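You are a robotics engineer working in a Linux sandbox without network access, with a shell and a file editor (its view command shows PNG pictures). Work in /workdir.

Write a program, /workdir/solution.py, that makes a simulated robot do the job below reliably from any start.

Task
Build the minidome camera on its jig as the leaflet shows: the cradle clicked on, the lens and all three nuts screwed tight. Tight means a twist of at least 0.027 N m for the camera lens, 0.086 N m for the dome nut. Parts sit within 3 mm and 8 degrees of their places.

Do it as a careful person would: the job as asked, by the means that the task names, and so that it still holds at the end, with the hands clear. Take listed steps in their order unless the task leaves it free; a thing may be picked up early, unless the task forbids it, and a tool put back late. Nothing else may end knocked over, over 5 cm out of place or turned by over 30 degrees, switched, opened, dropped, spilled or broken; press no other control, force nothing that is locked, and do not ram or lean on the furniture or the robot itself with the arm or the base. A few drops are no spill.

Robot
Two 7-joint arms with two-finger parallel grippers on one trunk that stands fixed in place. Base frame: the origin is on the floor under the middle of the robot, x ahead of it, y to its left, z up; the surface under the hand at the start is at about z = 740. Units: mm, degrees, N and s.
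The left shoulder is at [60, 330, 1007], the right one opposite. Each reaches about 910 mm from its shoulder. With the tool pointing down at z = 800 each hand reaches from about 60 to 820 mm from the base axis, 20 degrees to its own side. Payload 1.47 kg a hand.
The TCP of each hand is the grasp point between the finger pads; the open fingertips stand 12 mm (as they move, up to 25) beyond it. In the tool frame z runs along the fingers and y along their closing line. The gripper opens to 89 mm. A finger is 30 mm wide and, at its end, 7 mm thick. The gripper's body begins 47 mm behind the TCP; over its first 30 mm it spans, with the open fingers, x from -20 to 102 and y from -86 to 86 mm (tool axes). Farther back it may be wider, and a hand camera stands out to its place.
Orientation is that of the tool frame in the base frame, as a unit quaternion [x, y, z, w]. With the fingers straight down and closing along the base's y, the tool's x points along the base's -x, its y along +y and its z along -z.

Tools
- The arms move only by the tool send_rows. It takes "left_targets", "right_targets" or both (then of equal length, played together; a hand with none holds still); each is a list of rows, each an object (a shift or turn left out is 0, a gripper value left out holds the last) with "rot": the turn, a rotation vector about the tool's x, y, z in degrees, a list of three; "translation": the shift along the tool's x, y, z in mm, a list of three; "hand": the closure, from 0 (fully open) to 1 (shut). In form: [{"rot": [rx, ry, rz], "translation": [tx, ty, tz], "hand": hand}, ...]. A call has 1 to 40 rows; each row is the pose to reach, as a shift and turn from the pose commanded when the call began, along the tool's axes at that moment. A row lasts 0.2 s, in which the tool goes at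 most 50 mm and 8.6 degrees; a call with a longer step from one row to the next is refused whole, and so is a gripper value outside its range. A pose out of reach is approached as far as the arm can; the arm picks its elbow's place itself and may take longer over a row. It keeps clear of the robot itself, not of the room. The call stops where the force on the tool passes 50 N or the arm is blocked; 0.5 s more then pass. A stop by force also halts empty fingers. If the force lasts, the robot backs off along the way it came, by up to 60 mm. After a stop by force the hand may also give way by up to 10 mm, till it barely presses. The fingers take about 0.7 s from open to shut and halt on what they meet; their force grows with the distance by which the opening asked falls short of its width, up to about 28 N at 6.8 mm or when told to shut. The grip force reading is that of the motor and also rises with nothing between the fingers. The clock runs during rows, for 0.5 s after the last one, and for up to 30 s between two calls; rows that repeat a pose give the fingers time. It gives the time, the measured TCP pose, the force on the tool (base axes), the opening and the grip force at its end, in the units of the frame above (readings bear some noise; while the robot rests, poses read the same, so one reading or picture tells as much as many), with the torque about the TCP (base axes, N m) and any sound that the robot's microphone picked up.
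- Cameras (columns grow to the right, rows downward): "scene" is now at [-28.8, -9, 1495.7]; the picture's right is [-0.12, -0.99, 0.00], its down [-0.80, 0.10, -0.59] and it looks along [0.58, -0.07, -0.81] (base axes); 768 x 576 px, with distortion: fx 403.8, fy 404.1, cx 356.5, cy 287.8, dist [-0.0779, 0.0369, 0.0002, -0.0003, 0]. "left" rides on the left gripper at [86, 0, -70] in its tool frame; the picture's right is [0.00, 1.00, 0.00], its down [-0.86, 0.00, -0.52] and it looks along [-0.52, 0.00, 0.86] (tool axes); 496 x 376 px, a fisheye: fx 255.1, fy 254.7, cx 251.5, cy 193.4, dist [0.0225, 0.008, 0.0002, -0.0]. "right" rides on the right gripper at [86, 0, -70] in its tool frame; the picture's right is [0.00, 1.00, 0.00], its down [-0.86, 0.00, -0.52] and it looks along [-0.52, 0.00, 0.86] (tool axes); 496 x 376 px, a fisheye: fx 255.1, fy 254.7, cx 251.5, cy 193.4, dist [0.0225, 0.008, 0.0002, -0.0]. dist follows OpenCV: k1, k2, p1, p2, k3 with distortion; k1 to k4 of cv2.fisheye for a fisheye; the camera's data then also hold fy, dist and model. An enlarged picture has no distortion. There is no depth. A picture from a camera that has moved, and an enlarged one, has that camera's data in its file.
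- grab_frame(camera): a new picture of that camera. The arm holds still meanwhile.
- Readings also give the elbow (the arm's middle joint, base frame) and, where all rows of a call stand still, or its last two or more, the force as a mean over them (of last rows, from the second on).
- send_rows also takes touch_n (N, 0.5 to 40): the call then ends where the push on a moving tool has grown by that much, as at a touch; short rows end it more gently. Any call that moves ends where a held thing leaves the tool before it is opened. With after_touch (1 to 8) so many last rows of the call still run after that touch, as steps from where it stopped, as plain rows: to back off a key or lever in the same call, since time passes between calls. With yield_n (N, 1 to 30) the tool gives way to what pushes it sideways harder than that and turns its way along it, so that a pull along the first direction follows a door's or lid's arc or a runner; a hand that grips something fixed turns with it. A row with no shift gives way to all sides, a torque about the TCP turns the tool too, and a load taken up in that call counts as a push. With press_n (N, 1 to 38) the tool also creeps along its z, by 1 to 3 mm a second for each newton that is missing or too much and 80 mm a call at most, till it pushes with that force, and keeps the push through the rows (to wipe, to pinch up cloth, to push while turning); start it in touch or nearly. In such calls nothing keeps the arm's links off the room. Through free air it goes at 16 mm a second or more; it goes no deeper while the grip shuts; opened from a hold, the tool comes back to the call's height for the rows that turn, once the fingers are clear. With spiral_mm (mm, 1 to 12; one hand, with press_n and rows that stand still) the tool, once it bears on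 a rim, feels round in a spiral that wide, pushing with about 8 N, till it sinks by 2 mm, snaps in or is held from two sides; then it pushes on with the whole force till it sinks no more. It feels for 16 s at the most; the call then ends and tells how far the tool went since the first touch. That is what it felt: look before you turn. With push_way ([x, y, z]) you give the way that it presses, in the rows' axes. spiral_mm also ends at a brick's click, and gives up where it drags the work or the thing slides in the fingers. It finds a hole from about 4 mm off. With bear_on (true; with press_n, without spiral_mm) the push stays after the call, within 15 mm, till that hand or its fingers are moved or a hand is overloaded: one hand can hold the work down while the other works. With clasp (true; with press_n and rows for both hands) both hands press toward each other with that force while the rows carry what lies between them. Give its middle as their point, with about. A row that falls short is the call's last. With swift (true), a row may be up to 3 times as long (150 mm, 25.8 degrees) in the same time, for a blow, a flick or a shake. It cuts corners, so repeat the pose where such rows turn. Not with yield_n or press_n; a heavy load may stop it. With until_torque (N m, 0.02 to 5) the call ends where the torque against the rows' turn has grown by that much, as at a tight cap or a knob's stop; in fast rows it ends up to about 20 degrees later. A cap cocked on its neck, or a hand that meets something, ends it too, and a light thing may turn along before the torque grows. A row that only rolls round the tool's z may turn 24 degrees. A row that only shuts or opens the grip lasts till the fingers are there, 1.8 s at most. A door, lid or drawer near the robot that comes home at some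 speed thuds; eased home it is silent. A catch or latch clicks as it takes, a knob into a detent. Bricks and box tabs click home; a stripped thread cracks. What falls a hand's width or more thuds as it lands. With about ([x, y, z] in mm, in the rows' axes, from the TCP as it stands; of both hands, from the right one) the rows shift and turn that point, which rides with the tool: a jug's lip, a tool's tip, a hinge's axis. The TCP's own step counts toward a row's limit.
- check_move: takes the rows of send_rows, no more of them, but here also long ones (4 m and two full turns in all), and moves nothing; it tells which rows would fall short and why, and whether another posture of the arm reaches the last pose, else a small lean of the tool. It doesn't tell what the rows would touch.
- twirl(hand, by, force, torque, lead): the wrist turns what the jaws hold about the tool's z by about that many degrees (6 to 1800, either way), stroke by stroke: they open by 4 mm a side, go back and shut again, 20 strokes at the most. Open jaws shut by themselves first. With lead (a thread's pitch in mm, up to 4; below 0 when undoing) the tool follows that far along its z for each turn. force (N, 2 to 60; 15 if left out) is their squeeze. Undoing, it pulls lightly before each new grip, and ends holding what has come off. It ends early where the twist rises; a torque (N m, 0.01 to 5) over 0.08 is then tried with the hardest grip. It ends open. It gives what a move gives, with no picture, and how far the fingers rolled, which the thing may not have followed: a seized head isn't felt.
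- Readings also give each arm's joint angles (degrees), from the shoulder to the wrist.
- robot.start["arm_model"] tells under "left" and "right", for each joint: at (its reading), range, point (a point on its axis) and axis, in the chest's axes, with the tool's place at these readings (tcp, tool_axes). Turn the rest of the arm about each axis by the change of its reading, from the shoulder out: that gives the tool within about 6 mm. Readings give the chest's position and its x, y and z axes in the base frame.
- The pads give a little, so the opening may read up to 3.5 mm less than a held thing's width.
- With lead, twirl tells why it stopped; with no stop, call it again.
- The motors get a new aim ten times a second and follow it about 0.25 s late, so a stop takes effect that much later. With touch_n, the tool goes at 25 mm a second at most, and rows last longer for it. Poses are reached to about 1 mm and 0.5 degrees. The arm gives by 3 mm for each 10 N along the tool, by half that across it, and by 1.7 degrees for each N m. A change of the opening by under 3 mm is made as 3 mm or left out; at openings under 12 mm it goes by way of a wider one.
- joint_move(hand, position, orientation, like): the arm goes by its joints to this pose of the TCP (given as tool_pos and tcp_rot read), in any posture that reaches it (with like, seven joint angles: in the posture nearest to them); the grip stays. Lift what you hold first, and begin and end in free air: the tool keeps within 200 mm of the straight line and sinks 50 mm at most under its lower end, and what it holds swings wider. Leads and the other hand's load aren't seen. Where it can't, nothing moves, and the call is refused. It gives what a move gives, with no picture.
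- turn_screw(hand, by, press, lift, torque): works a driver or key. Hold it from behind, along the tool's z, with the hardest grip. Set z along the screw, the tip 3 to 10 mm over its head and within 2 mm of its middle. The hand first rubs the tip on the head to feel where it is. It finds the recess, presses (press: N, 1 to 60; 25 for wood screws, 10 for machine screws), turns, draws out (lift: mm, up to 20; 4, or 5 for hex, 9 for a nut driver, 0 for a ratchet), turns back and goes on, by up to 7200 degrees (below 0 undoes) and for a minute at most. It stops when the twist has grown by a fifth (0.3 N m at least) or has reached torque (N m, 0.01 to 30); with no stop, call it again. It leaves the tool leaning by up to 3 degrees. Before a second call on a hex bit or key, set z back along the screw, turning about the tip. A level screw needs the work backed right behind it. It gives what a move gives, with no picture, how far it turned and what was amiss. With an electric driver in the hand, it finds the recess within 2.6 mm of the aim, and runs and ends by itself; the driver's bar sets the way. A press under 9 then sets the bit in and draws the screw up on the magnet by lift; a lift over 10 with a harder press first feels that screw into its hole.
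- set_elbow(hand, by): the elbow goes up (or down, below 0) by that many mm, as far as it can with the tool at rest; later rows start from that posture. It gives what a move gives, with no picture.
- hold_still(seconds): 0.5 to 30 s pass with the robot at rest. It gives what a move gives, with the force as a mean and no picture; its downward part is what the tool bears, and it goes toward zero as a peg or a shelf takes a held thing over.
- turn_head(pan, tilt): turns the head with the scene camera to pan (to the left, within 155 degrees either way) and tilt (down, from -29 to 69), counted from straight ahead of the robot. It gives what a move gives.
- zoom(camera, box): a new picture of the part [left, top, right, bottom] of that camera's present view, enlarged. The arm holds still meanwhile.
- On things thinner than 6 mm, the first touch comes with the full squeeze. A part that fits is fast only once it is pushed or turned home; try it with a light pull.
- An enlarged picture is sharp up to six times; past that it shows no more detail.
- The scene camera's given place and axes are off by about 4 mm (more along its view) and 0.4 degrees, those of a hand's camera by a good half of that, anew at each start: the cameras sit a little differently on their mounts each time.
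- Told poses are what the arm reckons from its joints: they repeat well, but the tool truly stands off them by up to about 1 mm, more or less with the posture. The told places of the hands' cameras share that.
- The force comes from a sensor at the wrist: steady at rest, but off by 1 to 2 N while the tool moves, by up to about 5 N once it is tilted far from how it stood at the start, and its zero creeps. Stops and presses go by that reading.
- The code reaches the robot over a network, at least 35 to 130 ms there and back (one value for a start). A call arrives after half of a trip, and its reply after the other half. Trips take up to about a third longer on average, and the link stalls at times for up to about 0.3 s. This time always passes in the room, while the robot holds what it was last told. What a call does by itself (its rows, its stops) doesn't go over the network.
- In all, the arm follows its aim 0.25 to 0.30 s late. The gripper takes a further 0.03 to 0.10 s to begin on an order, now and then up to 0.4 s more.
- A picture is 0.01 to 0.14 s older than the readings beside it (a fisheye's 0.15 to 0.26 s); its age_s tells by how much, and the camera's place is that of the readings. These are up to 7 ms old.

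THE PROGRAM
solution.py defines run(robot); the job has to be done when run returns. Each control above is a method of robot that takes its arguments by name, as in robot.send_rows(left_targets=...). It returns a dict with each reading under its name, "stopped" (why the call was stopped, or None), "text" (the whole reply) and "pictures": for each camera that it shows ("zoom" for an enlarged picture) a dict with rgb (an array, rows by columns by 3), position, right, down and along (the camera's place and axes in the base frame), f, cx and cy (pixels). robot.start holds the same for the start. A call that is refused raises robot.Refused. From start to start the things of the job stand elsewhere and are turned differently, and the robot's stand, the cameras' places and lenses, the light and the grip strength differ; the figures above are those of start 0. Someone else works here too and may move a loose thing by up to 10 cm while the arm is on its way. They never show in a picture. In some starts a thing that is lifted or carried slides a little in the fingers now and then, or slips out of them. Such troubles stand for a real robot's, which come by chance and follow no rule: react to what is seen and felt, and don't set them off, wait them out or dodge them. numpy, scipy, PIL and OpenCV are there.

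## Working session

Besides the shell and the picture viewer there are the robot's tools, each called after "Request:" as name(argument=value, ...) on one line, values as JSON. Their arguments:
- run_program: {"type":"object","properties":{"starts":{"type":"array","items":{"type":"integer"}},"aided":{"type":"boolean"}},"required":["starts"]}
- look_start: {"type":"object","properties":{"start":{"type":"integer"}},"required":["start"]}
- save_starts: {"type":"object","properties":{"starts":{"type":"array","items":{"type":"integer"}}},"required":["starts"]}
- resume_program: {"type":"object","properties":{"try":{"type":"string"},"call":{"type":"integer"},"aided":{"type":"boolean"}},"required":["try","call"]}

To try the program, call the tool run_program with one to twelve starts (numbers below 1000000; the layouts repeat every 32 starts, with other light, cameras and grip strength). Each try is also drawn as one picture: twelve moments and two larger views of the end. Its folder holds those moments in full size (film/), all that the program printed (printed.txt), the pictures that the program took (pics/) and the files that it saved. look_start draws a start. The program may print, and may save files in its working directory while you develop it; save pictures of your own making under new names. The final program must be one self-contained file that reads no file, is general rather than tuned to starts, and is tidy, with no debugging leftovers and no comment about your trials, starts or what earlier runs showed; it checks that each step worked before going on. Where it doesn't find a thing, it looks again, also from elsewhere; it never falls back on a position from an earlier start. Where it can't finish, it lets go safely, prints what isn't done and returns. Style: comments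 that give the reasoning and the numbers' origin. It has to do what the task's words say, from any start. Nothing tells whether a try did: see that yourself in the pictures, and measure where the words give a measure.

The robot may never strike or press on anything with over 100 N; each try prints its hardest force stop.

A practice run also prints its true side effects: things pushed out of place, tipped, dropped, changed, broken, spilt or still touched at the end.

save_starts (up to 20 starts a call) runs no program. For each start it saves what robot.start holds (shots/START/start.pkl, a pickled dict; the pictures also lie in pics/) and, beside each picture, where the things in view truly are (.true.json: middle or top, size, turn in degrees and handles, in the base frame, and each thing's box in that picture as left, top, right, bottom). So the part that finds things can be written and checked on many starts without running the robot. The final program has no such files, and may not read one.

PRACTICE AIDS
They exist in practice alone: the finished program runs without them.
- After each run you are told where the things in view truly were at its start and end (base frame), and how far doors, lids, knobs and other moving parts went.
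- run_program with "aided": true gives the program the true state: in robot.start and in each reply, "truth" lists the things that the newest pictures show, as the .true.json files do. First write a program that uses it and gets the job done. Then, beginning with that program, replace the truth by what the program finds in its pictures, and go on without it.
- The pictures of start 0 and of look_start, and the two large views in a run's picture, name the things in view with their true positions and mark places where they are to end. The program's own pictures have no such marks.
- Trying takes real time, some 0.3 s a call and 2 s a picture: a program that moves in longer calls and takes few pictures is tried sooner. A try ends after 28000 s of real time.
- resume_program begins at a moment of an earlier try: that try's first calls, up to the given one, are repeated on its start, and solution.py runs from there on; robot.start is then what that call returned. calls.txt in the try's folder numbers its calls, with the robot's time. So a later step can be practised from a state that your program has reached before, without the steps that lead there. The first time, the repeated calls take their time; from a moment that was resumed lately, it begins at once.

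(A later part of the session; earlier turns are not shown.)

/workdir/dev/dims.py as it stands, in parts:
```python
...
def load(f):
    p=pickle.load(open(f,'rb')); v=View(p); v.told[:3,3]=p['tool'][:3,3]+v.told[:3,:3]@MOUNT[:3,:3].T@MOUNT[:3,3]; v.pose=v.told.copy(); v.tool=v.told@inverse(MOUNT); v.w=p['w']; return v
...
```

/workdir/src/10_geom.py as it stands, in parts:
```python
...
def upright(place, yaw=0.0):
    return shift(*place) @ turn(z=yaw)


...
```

```bash
cd /workdir && python3 - <<'EOF'
import json, glob
for k in range(16):
    f = sorted(glob.glob('/workdir/shots/%d/**/*scene*.true.json' % k, recursive=True))[0]
    d = json.load(open(f)); d = d if isinstance(d, list) else d.get('things', d)
    print(k, [t['middle'][:2] for t in d if 'sealing' in t['name']], end='; ')
EOF
```

```text
Traceback (most recent call last):
  File "<stdin>", line 5, in <module>
KeyError: 'middle'
```

```bash
cd /workdir; wc -l src/* dev/*; ls runs; df -h . | tail -1
```

```text
    80 src/10_geom.py
   141 src/20_solid.py
   112 src/30_parts.py
   190 src/40_view.py
   127 src/45_survey.py
   127 src/50_arm.py
    94 src/60_drive.py
   166 src/70_plan.py
   292 src/80_job.py
    92 dev/base.py
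     6 dev/build.py
    67 dev/collect.py
    27 dev/collect2.py
     9 dev/dims.pkl
   114 dev/dims.py
     2 dev/ed.py
    24 dev/lib.py
    19 dev/mos.py
     9 dev/ov.py
    21 dev/shapes0.py
    17 dev/t_survey.py
    71 dev/tap.py
  1807 total
002_start0
003_start0
004_start0
005_start0
005_start13
005_start2
005_start7
006_start0
006_start10
006_start12
006_start13
006_start14
006_start33
006_start35
006_start38
006_start4
006_start43
006_start5
006_start8
007_start2
007_start9
008_start9
009_start2
009_start9
010_start9
011_start9
012_start14
012_start15
013_start14
013_start15
014_start14
015_start14
/dev/vda        252G  2.4G   79G   3% /
```

```bash
cd /workdir; cat src/10_geom.py src/20_solid.py src/30_parts.py
```

```text
import copy
import itertools

import cv2
import numpy as np
from scipy import ndimage
from scipy.spatial.transform import Rotation


# ---------------------------------------------------------------- poses (4 x 4 matrices, mm and degrees)

def shift(x=0.0, y=0.0, z=0.0):
    pose = np.eye(4)
    pose[:3, 3] = x, y, z
    return pose


def turn(x=0.0, y=0.0, z=0.0):
    """A pure turn, given as a rotation vector."""
    pose = np.eye(4)
    pose[:3, :3] = cv2.Rodrigues(np.radians([x, y, z]).astype(float))[0]
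    return pose


def upright(place, yaw=0.0):
    return shift(*place) @ turn(z=yaw)


def inverse(pose):
    back = np.eye(4)
    back[:3, :3] = pose[:3, :3].T
    back[:3, 3] = -pose[:3, :3].T @ pose[:3, 3]
    return back


def carry(pose, points):
    return np.asarray(points, float) @ pose[:3, :3].T + pose[:3, 3]


def rotvec(pose):
    return np.degrees(Rotation.from_matrix(pose[:3, :3]).as_rotvec())


def yaw_of(pose):
    return np.degrees(np.arctan2(pose[1, 0] - pose[0, 1], pose[0, 0] + pose[1, 1]))


def lean_of(pose):
    """Angle between the pose's z axis and the vertical, whether it points up or down."""
    return np.degrees(np.arccos(min(1.0, abs(pose[2, 2]))))


def nudged(pose, step):
    """The pose shifted by step[:3] and turned about its own origin by step[3:], both along the base axes."""
    moved = turn(*step[3:]) @ pose
    moved[:3, 3] = pose[:3, 3] + step[:3]
    return moved


def gap(start, end):
    """The step for which nudged(start, step) is end."""
    return np.r_[end[:3, 3] - start[:3, 3], rotvec(end @ inverse(start))]


def raised(pose, height):
    return shift(z=height) @ pose


def wrapped(angle, period=360.0):
    return (angle + period / 2) % period - period / 2


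def polar(radius, angle):
    return radius * np.array([np.cos(np.radians(angle)), np.sin(np.radians(angle))])


def norm(vector):
    return float(np.linalg.norm(vector))


# ---------------------------------------------------------------- shapes

class Solid:
    """A profile of (radius, height) corners, listed anticlockwise, swept round an upright axis.

    With a core (half sizes in x and y) the sweep follows a rectangle at that radius from the core:
    its corners are round, or sharp if square is set. That covers discs, rings, boxes, trays and lugs.
    """

    def __init__(self, profile, at=None, core=(0.0, 0.0), square=False):
        self.profile = np.array(profile, float)
        self.at = np.eye(4) if at is None else at
        self.back = inverse(self.at)
        self.core, self.square = np.array(core, float), square
        self.low = np.r_[-self.core - self.profile[:, 0].max(), self.profile[:, 1].min()]
        self.high = np.r_[self.core + self.profile[:, 0].max(), self.profile[:, 1].max()]

    def contains(self, points):
        local = carry(self.back, points)
        inside = np.all((local > self.low) & (local < self.high), axis=1)
        local = local[inside]
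        out = np.maximum(np.abs(local[:, :2]) - self.core, 0.0)
        radius = (out.max(axis=1) if self.square else np.hypot(*out.T)) + 1e-6
        odd = np.zeros(len(local), bool)
        for (r0, z0), (r1, z1) in zip(self.profile, np.roll(self.profile, -1, axis=0)):
            if z0 != z1:
                spans = (local[:, 2] >= z0) != (local[:, 2] >= z1)
                odd ^= spans & (radius < r0 + (local[:, 2] - z0) * (r1 - r0) / (z1 - z0))
        inside[inside] = odd
        return inside

    def _round_trip(self, radius, spacing):
        """Points of the sweep at one radius, and the outward direction at each."""
        points, outward = [], []
        sides = self.core + (radius if self.square else 0.0)
        for quarter in range(4):
            normal = np.round(polar(1, 90 * quarter))
            length = sides[1 - quarter % 2]
            count = int(round(2 * length / spacing))
            along = ((np.arange(count) + 0.5) / max(count, 1) * 2 - 1) * length
            points.append(normal * (self.core + radius) + np.outer(along, [-normal[1], normal[0]]))
            outward.append(np.tile(normal, (count, 1)))
            if not self.square:
                count = max(2, int(round(radius * np.pi / 2 / spacing)))
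                arc = polar(1, 90 * (quarter + (np.arange(count) + 0.5) / count)).T
                points.append(np.sign(arc) * self.core + radius * arc)
                outward.append(arc)
        return np.vstack(points), np.vstack(outward)

    def edges(self, eye, spacing):
        """Points on all creases and on the outline seen from eye: (point, direction, a point just inside)."""
        eye = carry(self.back, eye)
        found = []
        before, after = np.roll(self.profile, 1, axis=0), np.roll(self.profile, -1, axis=0)
        for earlier, corner, later in zip(before, self.profile, after):
            come, go = corner - earlier, later - corner
            come, go = come / norm(come), go / norm(go)
            if corner[0] > 0:
                flat, outward = self._round_trip(corner[0], spacing)
                inward = np.array([-come[1] - go[1], come[0] + go[0]])
                ones = np.ones((len(flat), 1))
                found.append((np.c_[flat, corner[1] * ones], np.c_[-outward[:, 1], outward[:, 0], 0 * ones],
                              np.c_[inward[0] * outward, inward[1] * ones]))
            if go[1] == 0 or max(corner[0], later[0]) == 0:
                continue
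            count = max(1, int(round(norm(later - corner) / spacing)))
            line = corner + np.outer((np.arange(count) + 0.5) / count, later - corner)
            for signs in ((1, 1), (-1, 1), (-1, -1), (1, -1)):
                ways = [np.array(signs, float)] if self.square else self._grazing(eye, signs, line.mean(0), go)
                for way in ways:
                    found.append((np.c_[self.core * signs + np.outer(line[:, 0], way), line[:, 1]],
                                  np.tile(np.r_[go[0] * way, go[1]], (count, 1)),
                                  np.tile(np.r_[-go[1] * way, go[0]], (count, 1))))
        points, directions, inward = (np.vstack(column) for column in zip(*found))
        return carry(self.at, points), directions @ self.at[:3, :3].T, carry(self.at, points + 0.2 * inward)

    def _grazing(self, eye, signs, middle, slope):
        """Directions, within one round corner, in which a line of sight grazes the flank."""
        toward = eye[:2] - self.core * signs
        cosine = (middle[0] - slope[0] / slope[1] * (middle[1] - eye[2])) / max(norm(toward), 1e-6)
        if abs(cosine) >= 1:
            return []
        bearing, spread = np.degrees(np.arctan2(toward[1], toward[0])), np.degrees(np.arccos(cosine))
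        return [way for way in (polar(1, bearing + spread), polar(1, bearing - spread)) if np.all(way * signs > 0)]


def rod(radius, bottom, top, at=None, chamfer=0.0, **shape):
    cap = [(radius, top - chamfer), (radius - chamfer, top)] if chamfer else [(radius, top)]
    return Solid([(0, bottom), (radius, bottom), *cap, (0, top)], at, **shape)


def box(length, width, bottom, top, at=None, chamfer=0.0):
    half = min(length, width) / 2
    return rod(half, bottom, top, at, chamfer, core=(length / 2 - half, width / 2 - half), square=True)


def inside_any(solids, points):
    inside = np.zeros(len(points), bool)
    for solid in solids:
        inside |= solid.contains(points)
    return inside


def moved(solids, pose):
    return [Solid(s.profile, pose @ s.at, s.core, s.square) for s in solids]


def outline(solids):
    """Points all over the creases of a shape, enough to span its hull."""
    return np.vstack([solid.edges(solid.at[:3, 3] + [0, 0, 1000], 2.0)[0] for solid in solids])


def in_sight(points, eye, solids):
    """Which points the eye can see: steps along each line of sight, finer near the point."""
    toward = eye - points
    toward /= np.linalg.norm(toward, axis=1, keepdims=True)
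    steps = np.r_[0.3, 0.7, 1.2, 2:12:1.0, 12:40:2.0, 40:120:4.0]
    free = np.ones(len(points), bool)
    for solid in solids:
        # Only the lines that cross the solid's bounding box need to be stepped along.
        start, way = carry(solid.back, points), toward @ solid.at[:3, :3] + 1e-9
        first, second = (solid.low - start) / way, (solid.high - start) / way
        enter, leave = np.minimum(first, second).max(axis=1), np.maximum(first, second).min(axis=1)
        line, step = np.nonzero((steps > enter[:, None]) & (steps < leave[:, None]) & free[:, None])
        free[line[solid.contains(points[line] + toward[line] * steps[step, None])]] = False
    return free


def visible_edges(solids, eye, spacing, blockers=()):
    """Points and directions of the edges that the eye sees; seams within a joined body are no edges."""
    points, directions = [], []
    for solid in solids:
        on_edge, direction, within = solid.edges(eye, spacing)
        real = ~inside_any([other for other in solids if other is not solid], within)
        points.append(on_edge[real])
        directions.append(direction[real])
    points, directions = np.vstack(points), np.vstack(directions)
    seen = in_sight(points, eye, [*solids, *blockers])
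    return points[seen], directions[seen]


# ---------------------------------------------------------------- the parts, as measured (mm)
# A part's origin is the middle of its underside. Assembled, its x axis points away from the gland.

THIRDS = (0, 120, 240)
PINS = ((15, 15), (-6, -15))
STUD_CIRCLE, STUD_TOP = 54.0, 31.5


def radial(radius, angle):
    return turn(z=angle) @ shift(radius)


def tube(inner, outer, bottom, top, at=None):
    return Solid([(inner, bottom), (outer, bottom), (outer, top), (inner, top)], at)


def spot(radius, height, at=None):
    """A flat round mark."""
    return rod(radius, height - 0.02, height, at)


def peg(radius, bottom, top, tip, taper, at):
    return Solid([(0, bottom), (radius, bottom), (radius, top - taper), (tip, top), (0, top)], at)


class Kind:
    """One sort of part: its shape, how the fingers take it, and where it sits above the jig's top.

    period is the turn after which it looks the same (0 if it is round); width is what the fingers close on, with
    their tips at the height tip; ways are the hand's turns that fit its sides (None: any); seat is the height
    of its underside when it is home, and guide how much higher it is when it first meets what takes it.
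    """

    def __init__(self, name, solids, period, width, tip, seat, guide, ways=None, aside=0.0, across=(0.0,), clear=()):
        self.name, self.solids, self.period, self.seat, self.guide = name, solids, period, seat, guide
        self.width, self.tip, self.ways, self.aside, self.across = width, tip, ways, aside, across
        self.bulk = [*solids, *clear]
        self.height = max(carry(solid.at, solid.high)[2] for solid in self.bulk)
        self.radius = np.hypot(*outline(solids)[:, :2].T).max()


SIDES = (0, 90, 180, 270)

# The jig's origin is the middle of its four screws, on its top.
JIG = [box(153.8, 158.4, -12, 0),
       *[rod(2.85, 0, 0.6, shift(x, y)) for x in (-67.6, 67.6) for y in (-70, 70)],
       *[peg(4, 0, 10, 2.25, 2.9, shift(x, side * y)) for side in (1, -1)
         for x, y in ((49.65, 13.6), (21.65, 41.6), (-16.55, 51.9), (-40.15, 38.3))]]
JIG_HEIGHT = RACK_HEIGHT = 12.0       # the rack is what the sealing ring waits on
NEST = shift(-2.35)

# The base is taken across its 84 mm drum, 4.3 mm off the middle: there the fingers pass between lugs and pegs.
BASE = Kind('dome base', [
    Solid([(0, 0), (42, 0), (42, 12), (34.55, 12), (34.55, 15.5), (31.9, 15.5), (31.9, 5), (0, 5)]),
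    *[rod(9, 0, 11.9, radial(STUD_CIRCLE - 5, angle), core=(5, 0)) for angle in THIRDS],
    *[peg(2.5, 11.9, STUD_TOP, 1.4, 1.9, radial(STUD_CIRCLE, angle)) for angle in THIRDS],
    *[Solid([(0, 5), (3.85, 5), (3.85, 12), (2, 12), (2, 16.9), (0.9, 19.1), (0, 19.1)], shift(*at)) for at in PINS],
    *[rod(2.9, 5, 12, shift(*at)) for at in ((15, -15), (-15, 15), (-16, -15))],
    peg(5.5, 0, 17.3, 3, 4.8, shift(-41.5, 0, 6.3) @ turn(y=-90))],
    period=360, width=84, tip=6.5, seat=0, guide=10, ways=(0, 180), aside=4.3)
# The sealing ring squashes at 1 N and is pinched by its wall, 37 mm off its middle.
SEAL = Kind('sealing ring', [tube(36, 41, 0, 4)], period=0, width=7.5, tip=0.4, seat=12, guide=3.5, across=(37, -37))
# The board is too thin for its edges and is taken by its plug.
BOARD = Kind('camera board', [
    box(42, 42, 0, 2), box(14, 14, 2, 12, chamfer=1.3), box(4.5, 18, 2, 7, shift(-18.5, 3)),
    box(12, 5, 2, 3, shift(-1.9, 17.7)), box(5, 12, 2, 3, shift(17.8, 0)), box(8, 5, 2, 3, shift(8.2, -17.7)),
    *[spot(2.8, 2.3, shift(*at)) for at in PINS]],
    period=360, width=14, tip=5.8, seat=12, guide=7.1, ways=(0, 180), aside=1.5)
CRADLE = Kind('sensor cradle', [
    box(24, 24, 0, 10),
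    Solid([(0, 10), (14.8, 10), (14.8, 19), (13.57, 19), (12.36, 17.8), (12.36, 12.2), (0, 12.2)], square=True)],
    period=90, width=29.6, tip=7.5, seat=14, guide=10, ways=SIDES)
BLOCK = Kind('sensor block', [
    box(24, 24, 0, 14.9), box(5, 5, 14.9, 15.2),
    Solid([(6.23, 14.9), (8.48, 14.9), (8.48, 19.9), (7.04, 19.9), (6.23, 19.05)])],
    period=90, width=24, tip=7.8, seat=26.2, guide=6.8, ways=SIDES)
LENS = Kind('camera lens', [Solid([(0, 0), (6.1, 0), (6.1, 3.8), (8, 3.8), (8, 16.4), (7.3, 17.7), (5.8, 17.7),
                                   (0, 17.7)])], period=0, width=16, tip=5.5, seat=42.3, guide=3.8)
INFRARED = Kind('infrared ring', [
    tube(9.1, 19.95, 0, 7.95), *[spot(2.1, 8.5, radial(16.27, angle)) for angle in range(0, 360, 30)]],
    period=30, width=39.9, tip=1.5, seat=41.1, guide=19)
HOOD = Kind('lens hood', [Solid([(8.63, 0), (12.47, 0), (12.47, 10.9), (9.45, 10.9), (8.63, 10.1)])],
            period=0, width=24.9, tip=2.0, seat=49.1, guide=11)
# The clear dome gives no edges to rely on, but it is in the way, and it is what the fingers take.
COVER = Kind('dome cover', [
    Solid([(34, 0), (42, 0), (42, 6), (26.8, 12), (26.7, 12), (26.7, 6)]),
    *[tube(2.93, 9, 0, 5.9, radial(STUD_CIRCLE, angle)) for angle in THIRDS],
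    *[box(9, 16, 0, 5.9, radial(45, angle)) for angle in THIRDS]],
    period=120, width=54, tip=13.5, seat=16, guide=15.5,
    clear=[rod(27, 12, 38), rod(24, 38, 47), rod(18, 47, 55.5)])
NUT = Kind('dome nut', [Solid([(2.82, 0), (6, 0), (6, 3.9), (8.5, 3.9), (8.5, 14), (2.82, 14)])],
           period=0, width=17, tip=5.0, seat=21.9, guide=9.6)


def fingers(opening):
    """The two fingertips in the tool frame: a 2 mm pad on a slightly larger plate."""
    solids = []
    for side in (1, -1):
        at = shift(0, side * opening / 2, tip_depth(opening)) @ turn(x=-90 * side)
        solids += [rod(3.4, 0, 2.05, shift(z=-19.8) @ at, core=(11.4, 15.6)),
                   rod(4.3, 2.05, 7.05, shift(z=-19.4) @ at, core=(11.65, 15.7))]
    return solids


def knuckles(opening):
    """What else of the gripper can hide things from the hand camera."""
    tip, half = tip_depth(opening), opening / 2
    return [box(56, 104, -90, -47),
            *[box(20, 6.5, tip - 50, tip - 9, shift(0, side * (half + 10.4))) for side in (1, -1)],
            *[box(24, 34, tip - 70, tip - 39, shift(0, side * (half + 17))) for side in (1, -1)]]
```

```bash
cd /workdir; cat src/40_view.py src/45_survey.py
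```

```text
# ---------------------------------------------------------------- pictures and model fitting

def camera_pose(picture):
    pose = np.eye(4)
    pose[:3] = np.column_stack([picture[key] for key in ('right', 'down', 'along', 'position')])
    pose[:3, :3] = Rotation.from_matrix(pose[:3, :3]).as_matrix()
    return pose


class View:
    """One picture with the camera that took it."""

    def __init__(self, picture):
        self.rgb = picture['rgb']
        self.pose = camera_pose(picture)
        self.focus = np.array([picture['f'], picture.get('fy', picture['f'])])
        self.centre = np.array([picture['cx'], picture['cy']])
        self.model, self.dist = picture.get('model'), picture.get('dist')
        self.size = np.array(self.rgb.shape[1::-1])
        self.smooth = cv2.GaussianBlur(self.rgb.astype(np.float32), (0, 0), 0.9)
        # Most of any picture is plain surface, so its median slope is the slope that grain alone gives.
        self.grain = float(np.median(np.linalg.norm(self.smooth[2:] - self.smooth[:-2], axis=2))) / 2
        self.silhouettes = False       # set where only the outline of black, convex shapes is to be used

    @property
    def eye(self):
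        return self.pose[:3, 3]

    def within(self, frame):
        """The same picture, with the camera's pose reckoned in another frame."""
        other = copy.copy(self)
        other.pose = inverse(frame) @ self.pose
        return other

    def project(self, points, pose=None):
        local = carry(inverse(self.pose if pose is None else pose), np.atleast_2d(points))
        flat = local[:, :2] / np.maximum(local[:, 2:], 1e-3)
        if self.model == 'fisheye':
            off = np.hypot(*local[:, :2].T)[:, None] + 1e-9
            angle = np.arctan2(off, local[:, 2:])
            flat = local[:, :2] / off * angle * np.polyval([*self.dist[::-1], 1], angle ** 2)
        elif self.model:
            flat *= np.polyval([self.dist[4], self.dist[1], self.dist[0], 1], (flat ** 2).sum(axis=1))[:, None]
        return flat * self.focus + self.centre

    def shows(self, pixels, margin=0):
        return np.all((pixels >= margin) & (pixels <= self.size - 1 - margin), axis=1)

    def window(self, point, radius, pose=None):
        """The box of pixels round a ball, moved to lie within the picture."""
        pose = self.pose if pose is None else pose
        half = np.clip(radius / norm(point - pose[:3, 3]) * self.focus[0], self.size[1] / 12, self.size[1] / 2 - 1)
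        middle = np.clip(self.project(point, pose)[0], half, self.size - 1 - half)
        return [int(round(edge)) for edge in (*middle - half, *middle + half)]

    def scale(self, point):
        """Pixels per mm at a point."""
        return self.focus[0] / carry(inverse(self.pose), point)[2]

    def sample(self, pixels):
        """Colours at a rows x columns x 2 array of pixel positions."""
        pixels = pixels.astype(np.float32)
        return cv2.remap(self.smooth, pixels[..., 0], pixels[..., 1], cv2.INTER_LINEAR,
                         borderMode=cv2.BORDER_REPLICATE)


class Trace:
    """The visible edges of a shape in one view, each with the image edge that lies next to it."""

    def __init__(self, view, solids, pose, blockers=(), pixels_apart=5.0):
        self.view = view
        back = inverse(pose)
        spacing = pixels_apart / view.scale(pose[:3, 3])
        self.points, self.directions = visible_edges(solids, carry(back, view.eye), spacing, moved(blockers, back))
        shown = view.shows(view.project(carry(pose, self.points)), 4)
        self.points, self.directions = self.points[shown], self.directions[shown]
        self.lay(pose)
        if view.silhouettes:
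            mask = np.zeros(view.size[::-1], np.uint8)
            for solid in moved(solids, pose) + list(blockers):
                cv2.fillConvexPoly(mask, cv2.convexHull(np.round(view.project(outline([solid]))).astype(np.int32)), 1)
            sides = [np.round(self.pixels + side * self.across).astype(int) for side in (-2, 2)]
            outer = ~np.all([mask[side[:, 1], side[:, 0]] for side in sides], axis=0)
            self.points, self.directions = self.points[outer], self.directions[outer]
            self.lay(pose)

    def lay(self, pose):
        self.pixels = self.view.project(carry(pose, self.points))
        along = self.view.project(carry(pose, self.points + 0.1 * self.directions)) - self.pixels
        self.along = along / (np.linalg.norm(along, axis=1, keepdims=True) + 1e-9)
        self.across = self.along[:, ::-1] * [1, -1]

    def match(self, pose, reach):
        """Looks across each edge for a step in colour, preferring clear steps that lie near."""
        self.lay(pose)
        if not len(self.points):
            self.offset, self.weight, self.found = np.zeros(0), np.zeros(0), self.pixels
            return
        half = int(np.ceil(reach)) + 2
        offsets = np.arange(-half, half + 1)
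        grid = self.pixels[:, None] + offsets[:, None] * self.across[:, None]
        strip = sum(self.view.sample(grid + side * self.along[:, None]) for side in (-1.5, 0.0, 1.5)) / 3
        slope = np.linalg.norm(strip[:, 2:] - strip[:, :-2], axis=2) / 2
        left, middle, right = slope[:, :-2], slope[:, 1:-1], slope[:, 2:]
        peak = (middle > left) & (middle >= right) & (middle > 2.5 * self.view.grain)
        where = offsets[2:-2] + 0.5 * (right - left) / np.maximum(2 * middle - left - right, 1e-6) * peak
        clear = middle / (middle + 6 * self.view.grain) * peak
        best = np.arange(len(where)), np.argmax(clear * np.exp(-(where / reach) ** 2), axis=1)
        self.offset, self.weight = where[best], clear[best]
        self.found = self.pixels + self.offset[:, None] * self.across

    def misses(self, pose, camera=None):
        """Distances in pixels from the matched image edges to the shape's edges at another pose."""
        return ((self.view.project(carry(pose, self.points), camera) - self.found) * self.across).sum(axis=1)

    def support(self):
        """The share of the edges that lie on an image edge."""
        return float(np.mean((self.weight > 0) & (np.abs(self.offset) < 1.2))) if len(self.points) else 0.0


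def adjust(traces, misses, spread, reach):
    """One robust Gauss-Newton step for misses(step), held to zero by the prior spread of each unknown."""
    spread = np.array(spread, float)
    free = np.nonzero(spread)[0]
    miss = misses(np.zeros(len(spread)))
    slopes = np.column_stack([(misses(0.01 * np.eye(len(spread))[k]) - miss) / 0.01 for k in free])
    clear = np.concatenate([trace.weight for trace in traces])
    step = np.zeros(len(free))
    for _ in range(4):
        weight = clear / (1 + ((miss + slopes @ step) / (0.35 * reach)) ** 2) ** 2
        information = slopes.T @ (slopes * weight[:, None]) + np.diag(spread[free] ** -2.0)
        step = -np.linalg.solve(information, slopes.T @ (weight * miss))
    whole = np.zeros(len(spread))
    whole[free] = step
    return whole


def fit(view, solids, pose, spread, blockers=(), reaches=(5, 3, 2, 1.5)):
    """Draws a shape onto the image's edges. Returns its pose and the share of edges that agree."""
    for reach in reaches:
        trace = Trace(view, solids, pose, blockers)
        if len(trace.points) < 12:
            return pose, 0.0
        for _ in range(3):
            trace.match(pose, reach)
            pose = nudged(pose, adjust([trace], lambda step: trace.misses(nudged(pose, step)), spread, reach))
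    trace.match(pose, reaches[-1])
    return pose, trace.support()


def search(view, solids, poses, distance, blockers=(), keep=1):
    """Slides each pose level by up to distance, scoring the slopes across its edges. Returns the best few."""
    place = poses[0][:3, 3]
    shrink = min(1.0, 2.5 / view.scale(place))      # 2.5 px a mm is fine enough to start a fit from
    per_mm = (view.project(place + np.eye(3)[:2]) - view.project(place)).T * shrink
    half = int(distance * np.linalg.norm(per_mm, 2)) + 1
    traces = [Trace(view, solids, pose, blockers, pixels_apart=4 / shrink) for pose in poses]
    spots = [np.round((trace.pixels + 0.5) * shrink - 0.5).astype(int) for trace in traces]
    if not len(np.vstack(spots)):
        return []
    small = cv2.resize(view.smooth, None, fx=shrink, fy=shrink, interpolation=cv2.INTER_AREA)
    low, high = np.vstack(spots).min(axis=0), np.vstack(spots).max(axis=0) + 2 * half + 1
    small = cv2.copyMakeBorder(small, *[half] * 4, cv2.BORDER_REPLICATE)[low[1]:high[1], low[0]:high[0]]
    slope_x, slope_y = cv2.Sobel(small, -1, 1, 0) / 8, cv2.Sobel(small, -1, 0, 1) / 8
    layers = []
    for cosine, sine in polar(1, np.arange(12) * 15.0).T.astype(np.float32):
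        across = np.linalg.norm(cosine * slope_x + sine * slope_y, axis=2)
        along = np.linalg.norm(cosine * slope_y - sine * slope_x, axis=2)
        lined_up = np.maximum(across - 1.5 * along, 0)
        layers.append(cv2.GaussianBlur(lined_up / (lined_up + 10 * view.grain), (0, 0), 1.0))
    moves = np.stack(np.meshgrid(*[np.arange(-half, half + 1)] * 2), axis=-1) @ np.linalg.inv(per_mm).T
    allowed = np.linalg.norm(moves, axis=2) <= distance
    found = []
    for pose, trace, pixels in zip(poses, traces, spots):
        bins = np.round(np.degrees(np.arctan2(trace.across[:, 1], trace.across[:, 0])) / 15).astype(int) % 12
        score = np.zeros(allowed.shape, np.float32)
        for (column, row), k in zip(pixels - low, bins):
            score += layers[k][row:row + 2 * half + 1, column:column + 2 * half + 1]
        peaks = (score == cv2.dilate(score, np.ones((5, 5)))) & allowed
        for k in np.argsort(-score[peaks])[:keep]:
            found.append((-score[peaks][k] / max(len(bins), 12), len(found), shift(*moves[peaks][k]) @ pose))
    return [pose for _, _, pose in sorted(found)[:keep]]


def locate(view, solids, poses, distance, spread, blockers=(), keep=3):
    """Search, then fit. Returns the best pose and the share of its edges that agree with the picture."""
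    fits = [fit(view, solids, pose, spread, blockers) for pose in search(view, solids, poses, distance, blockers, keep)]
    return max(fits, key=lambda found: found[1], default=(poses[0], 0.0))


# ---------------------------------------------------------------- the bench from above

TABLE = 740.0
MAP_CORNER, MAP_SIZE = np.array([270.0, -660.0]), (740, 1200)      # all that the arms can reach, 1 mm a cell
# Colours as logarithms of (brightness, red over green, blue over green), each relative to the wood around,
# which takes out the light and the camera's cast.
COLOURS = {'wood': [(0.1, 0, 0), (-0.3, 0, 0), (-0.6, 0, 0), (0.25, -0.1, 0.02)],
           'pale': [(0.2, -0.15, 0.2), (-0.2, -0.14, 0.22)], 'slate': [(-0.7, -0.19, 0.35)],
           'black': [(-1.5, -0.1, 0.2), (-1.1, -0.08, 0.17)], 'blue': [(-0.7, -0.7, 0.95)],
           'green': [(-0.5, -0.9, -0.2)], 'red': [(-1.2, 0.65, 0.25), (-0.6, 0.5, 0.2)],
           'brass': [(-0.7, 0.2, -1.0)], 'brown': [(-0.5, 0.19, -0.06), (-1.1, 0.22, -0.05)]}
# What each part shows from above: the colours that join into its patch, and that patch's usual area in mm2.
PATCHES = {BASE: (('pale',), 6500), COVER: (('pale',), 4600), SEAL: (('blue',), 1400), BOARD: (('green',), 1100),
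           INFRARED: (('red',), 1100), NUT: (('brass',), 340), CRADLE: (('slate', 'black'), 1200),
           BLOCK: (('pale', 'slate', 'black', 'blue'), 600), HOOD: (('slate', 'black'), 580),
           LENS: (('slate', 'black', 'blue'), 330)}
LEVEL = [3, 3, 0, 0, 0, 3]       # spread for fitting a thing that stands level at a known height


def disc(radius):
    return cv2.getStructuringElement(cv2.MORPH_ELLIPSE, (2 * radius + 1,) * 2)


class Survey:
    """Pictures laid side by side on the bench top (rows along x, columns along y) and sorted by colour."""

    def __init__(self, views):
        self.views = views
        cells = np.indices(MAP_SIZE).reshape(2, -1).T + MAP_CORNER
        points = np.c_[cells, np.full(len(cells), TABLE + 6)]
        self.rgb, inset = np.zeros((*MAP_SIZE, 3), np.float32), np.zeros(MAP_SIZE)
        for view in views:
            pixels = view.project(points).reshape(*MAP_SIZE, 2)
            within = np.minimum(pixels, view.size - 1 - pixels).min(axis=2)
            self.rgb[within > inset] = view.sample(pixels)[within > inset]
            inset = np.maximum(inset, within)
        self.rgb[inset == 0] = np.median(self.rgb[inset > 0], axis=0)
        logs = np.log(self.rgb + 4)
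        colour = np.dstack([logs[..., 1], logs[..., 0] - logs[..., 1], logs[..., 2] - logs[..., 1]])
        # Wood is what most of the bench shows: first take it from the whole, then from 6 cm around each cell.
        self.classes = self._sorted(colour - np.median(colour[inset > 0], axis=0))
        wood = self.mask('wood').astype(np.float32)[..., None] + 1e-3
        near = ndimage.gaussian_filter(np.dstack([colour * wood, wood])[::10, ::10], (6, 6, 0))
        self.classes = self._sorted(colour - cv2.resize(near[..., :3] / near[..., 3:], MAP_SIZE[::-1]))

    @staticmethod
    def _sorted(colour):
        weight = np.float32([0.3, 1, 0.8])       # brightness varies most, with the slope of a face and with shade
        return np.argmin([np.min([(((colour - np.float32(one)) * weight) ** 2).sum(axis=2) for one in some], axis=0)
                          for some in COLOURS.values()], axis=0)

    def mask(self, *names):
        return np.isin(self.classes, [list(COLOURS).index(name) for name in names]).astype(np.uint8)

    def patches(self, names, area):
        """Middles of the patches of these colours with about that area; fringes under 3 mm wide are dropped."""
        mask = cv2.morphologyEx(self.mask(*names), cv2.MORPH_OPEN, disc(1))
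        _, _, stats, middles = cv2.connectedComponentsWithStats(cv2.morphologyEx(mask, cv2.MORPH_CLOSE, disc(2)))
        return [middle[::-1] + MAP_CORNER for middle, size in zip(middles[1:], stats[1:, cv2.CC_STAT_AREA])
                if 0.45 < size / area < 1.9]

    def view_of(self, point):
        return max(self.views, key=lambda view: np.minimum(view.project(point), view.size - view.project(point)).min())

    def jig(self):
        """The jig's pose and how well it fits; its pegs tell which way it faces."""
        found = [(None, 0.0)]
        for middle in self.patches(('brown',), 24000):
            place = np.r_[middle, TABLE + JIG_HEIGHT]
            poses = [upright(place, yaw) for yaw in range(0, 360, 5)]
            found.append(locate(self.view_of(place), JIG, poses, 30, LEVEL, keep=4))
        return max(found, key=lambda one: one[1])

    def wall(self, jig):
        """The y at which the bench meets the side wall: the sharpest step from dark to light right of the jig."""
        profile = np.log(np.median(self.rgb[:500, :int(jig[1, 3] - MAP_CORNER[1]) - 150, 1], axis=0) + 4)
        step = profile[6:] - profile[:-6]
        return MAP_CORNER[1] + (np.argmax(step) + 3 if step.max() > 0.1 else 0)

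    def cover(self, solids, pose):
        """The cells that a shape hides, with 6 mm to spare."""
        eye, points = self.view_of(pose[:3, 3]).eye, carry(pose, outline(solids))
        cells = (eye + (points - eye) * (TABLE + 6 - eye[2]) / (points[:, 2:] - eye[2]))[:, :2] - MAP_CORNER
        mask = np.zeros(MAP_SIZE, np.uint8)
        cv2.fillConvexPoly(mask, cv2.convexHull(cells[:, ::-1].astype(np.int32)), 1)
        return cv2.dilate(mask, disc(6)) > 0

    def clutter(self, known):
        """Cells with something on them that is not wood and not known; lone specks are dropped."""
        return cv2.morphologyEx((1 - self.mask('wood')) * ~known, cv2.MORPH_OPEN, disc(1)) > 0

    def parts(self, wanted, taken):
        """Finds the wanted kinds (one entry for each piece) outside the taken cells. Returns (kind, pose) pairs.

        Kinds whose patches look alike are told apart by their edges, the most telling shapes first. What fits
        clearly is dealt out first; a part that lies askew fits poorly and gets what is left.
        """
        wanted, taken, found = list(wanted), taken.copy(), []
        sightings = {kind: [(middle, *self._sighting(kind, middle)) for middle in self.patches(*PATCHES[kind])
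                            if not taken[tuple((middle - MAP_CORNER).astype(int))]]
                     for kind in PATCHES if kind in wanted}
        for needed in (0.55, 0.25):
            for kind, seen in sightings.items():
                for middle, pose, support in sorted(seen, key=lambda one: -one[2]):
                    if kind in wanted and support > needed and not taken[tuple((middle - MAP_CORNER).astype(int))]:
                        wanted.remove(kind)
                        found.append((kind, pose))
                        taken |= self.cover(kind.bulk, pose)
        return found

    def _sighting(self, kind, middle):
        view = self.view_of(np.r_[middle, TABLE])
        foot = TABLE + RACK_HEIGHT * (kind is SEAL)
        # A patch's middle is the middle of the part's body, seen at a slant.
        sight = np.r_[middle, TABLE + 6] - view.eye
        place = view.eye + sight * (foot + min(kind.height / 2, 10) - view.eye[2]) / sight[2]
        poses = [upright([*place[:2], foot], yaw) for yaw in np.arange(0, kind.period or 1, 7.5)]
        return locate(view, kind.solids, poses, 4 + kind.radius / 3, LEVEL, keep=3)


def wider_than(mask, width, gaps):
    """The parts of a mask that are at least this wide, once its gaps of up to twice that size are closed."""
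    closed = ndimage.distance_transform_edt(ndimage.distance_transform_edt(~mask) <= gaps) > gaps
    core = ndimage.distance_transform_edt(ndimage.binary_fill_holes(closed)) > width / 2
    return ndimage.distance_transform_edt(~core) <= width / 2 + 2 if core.any() else core
```

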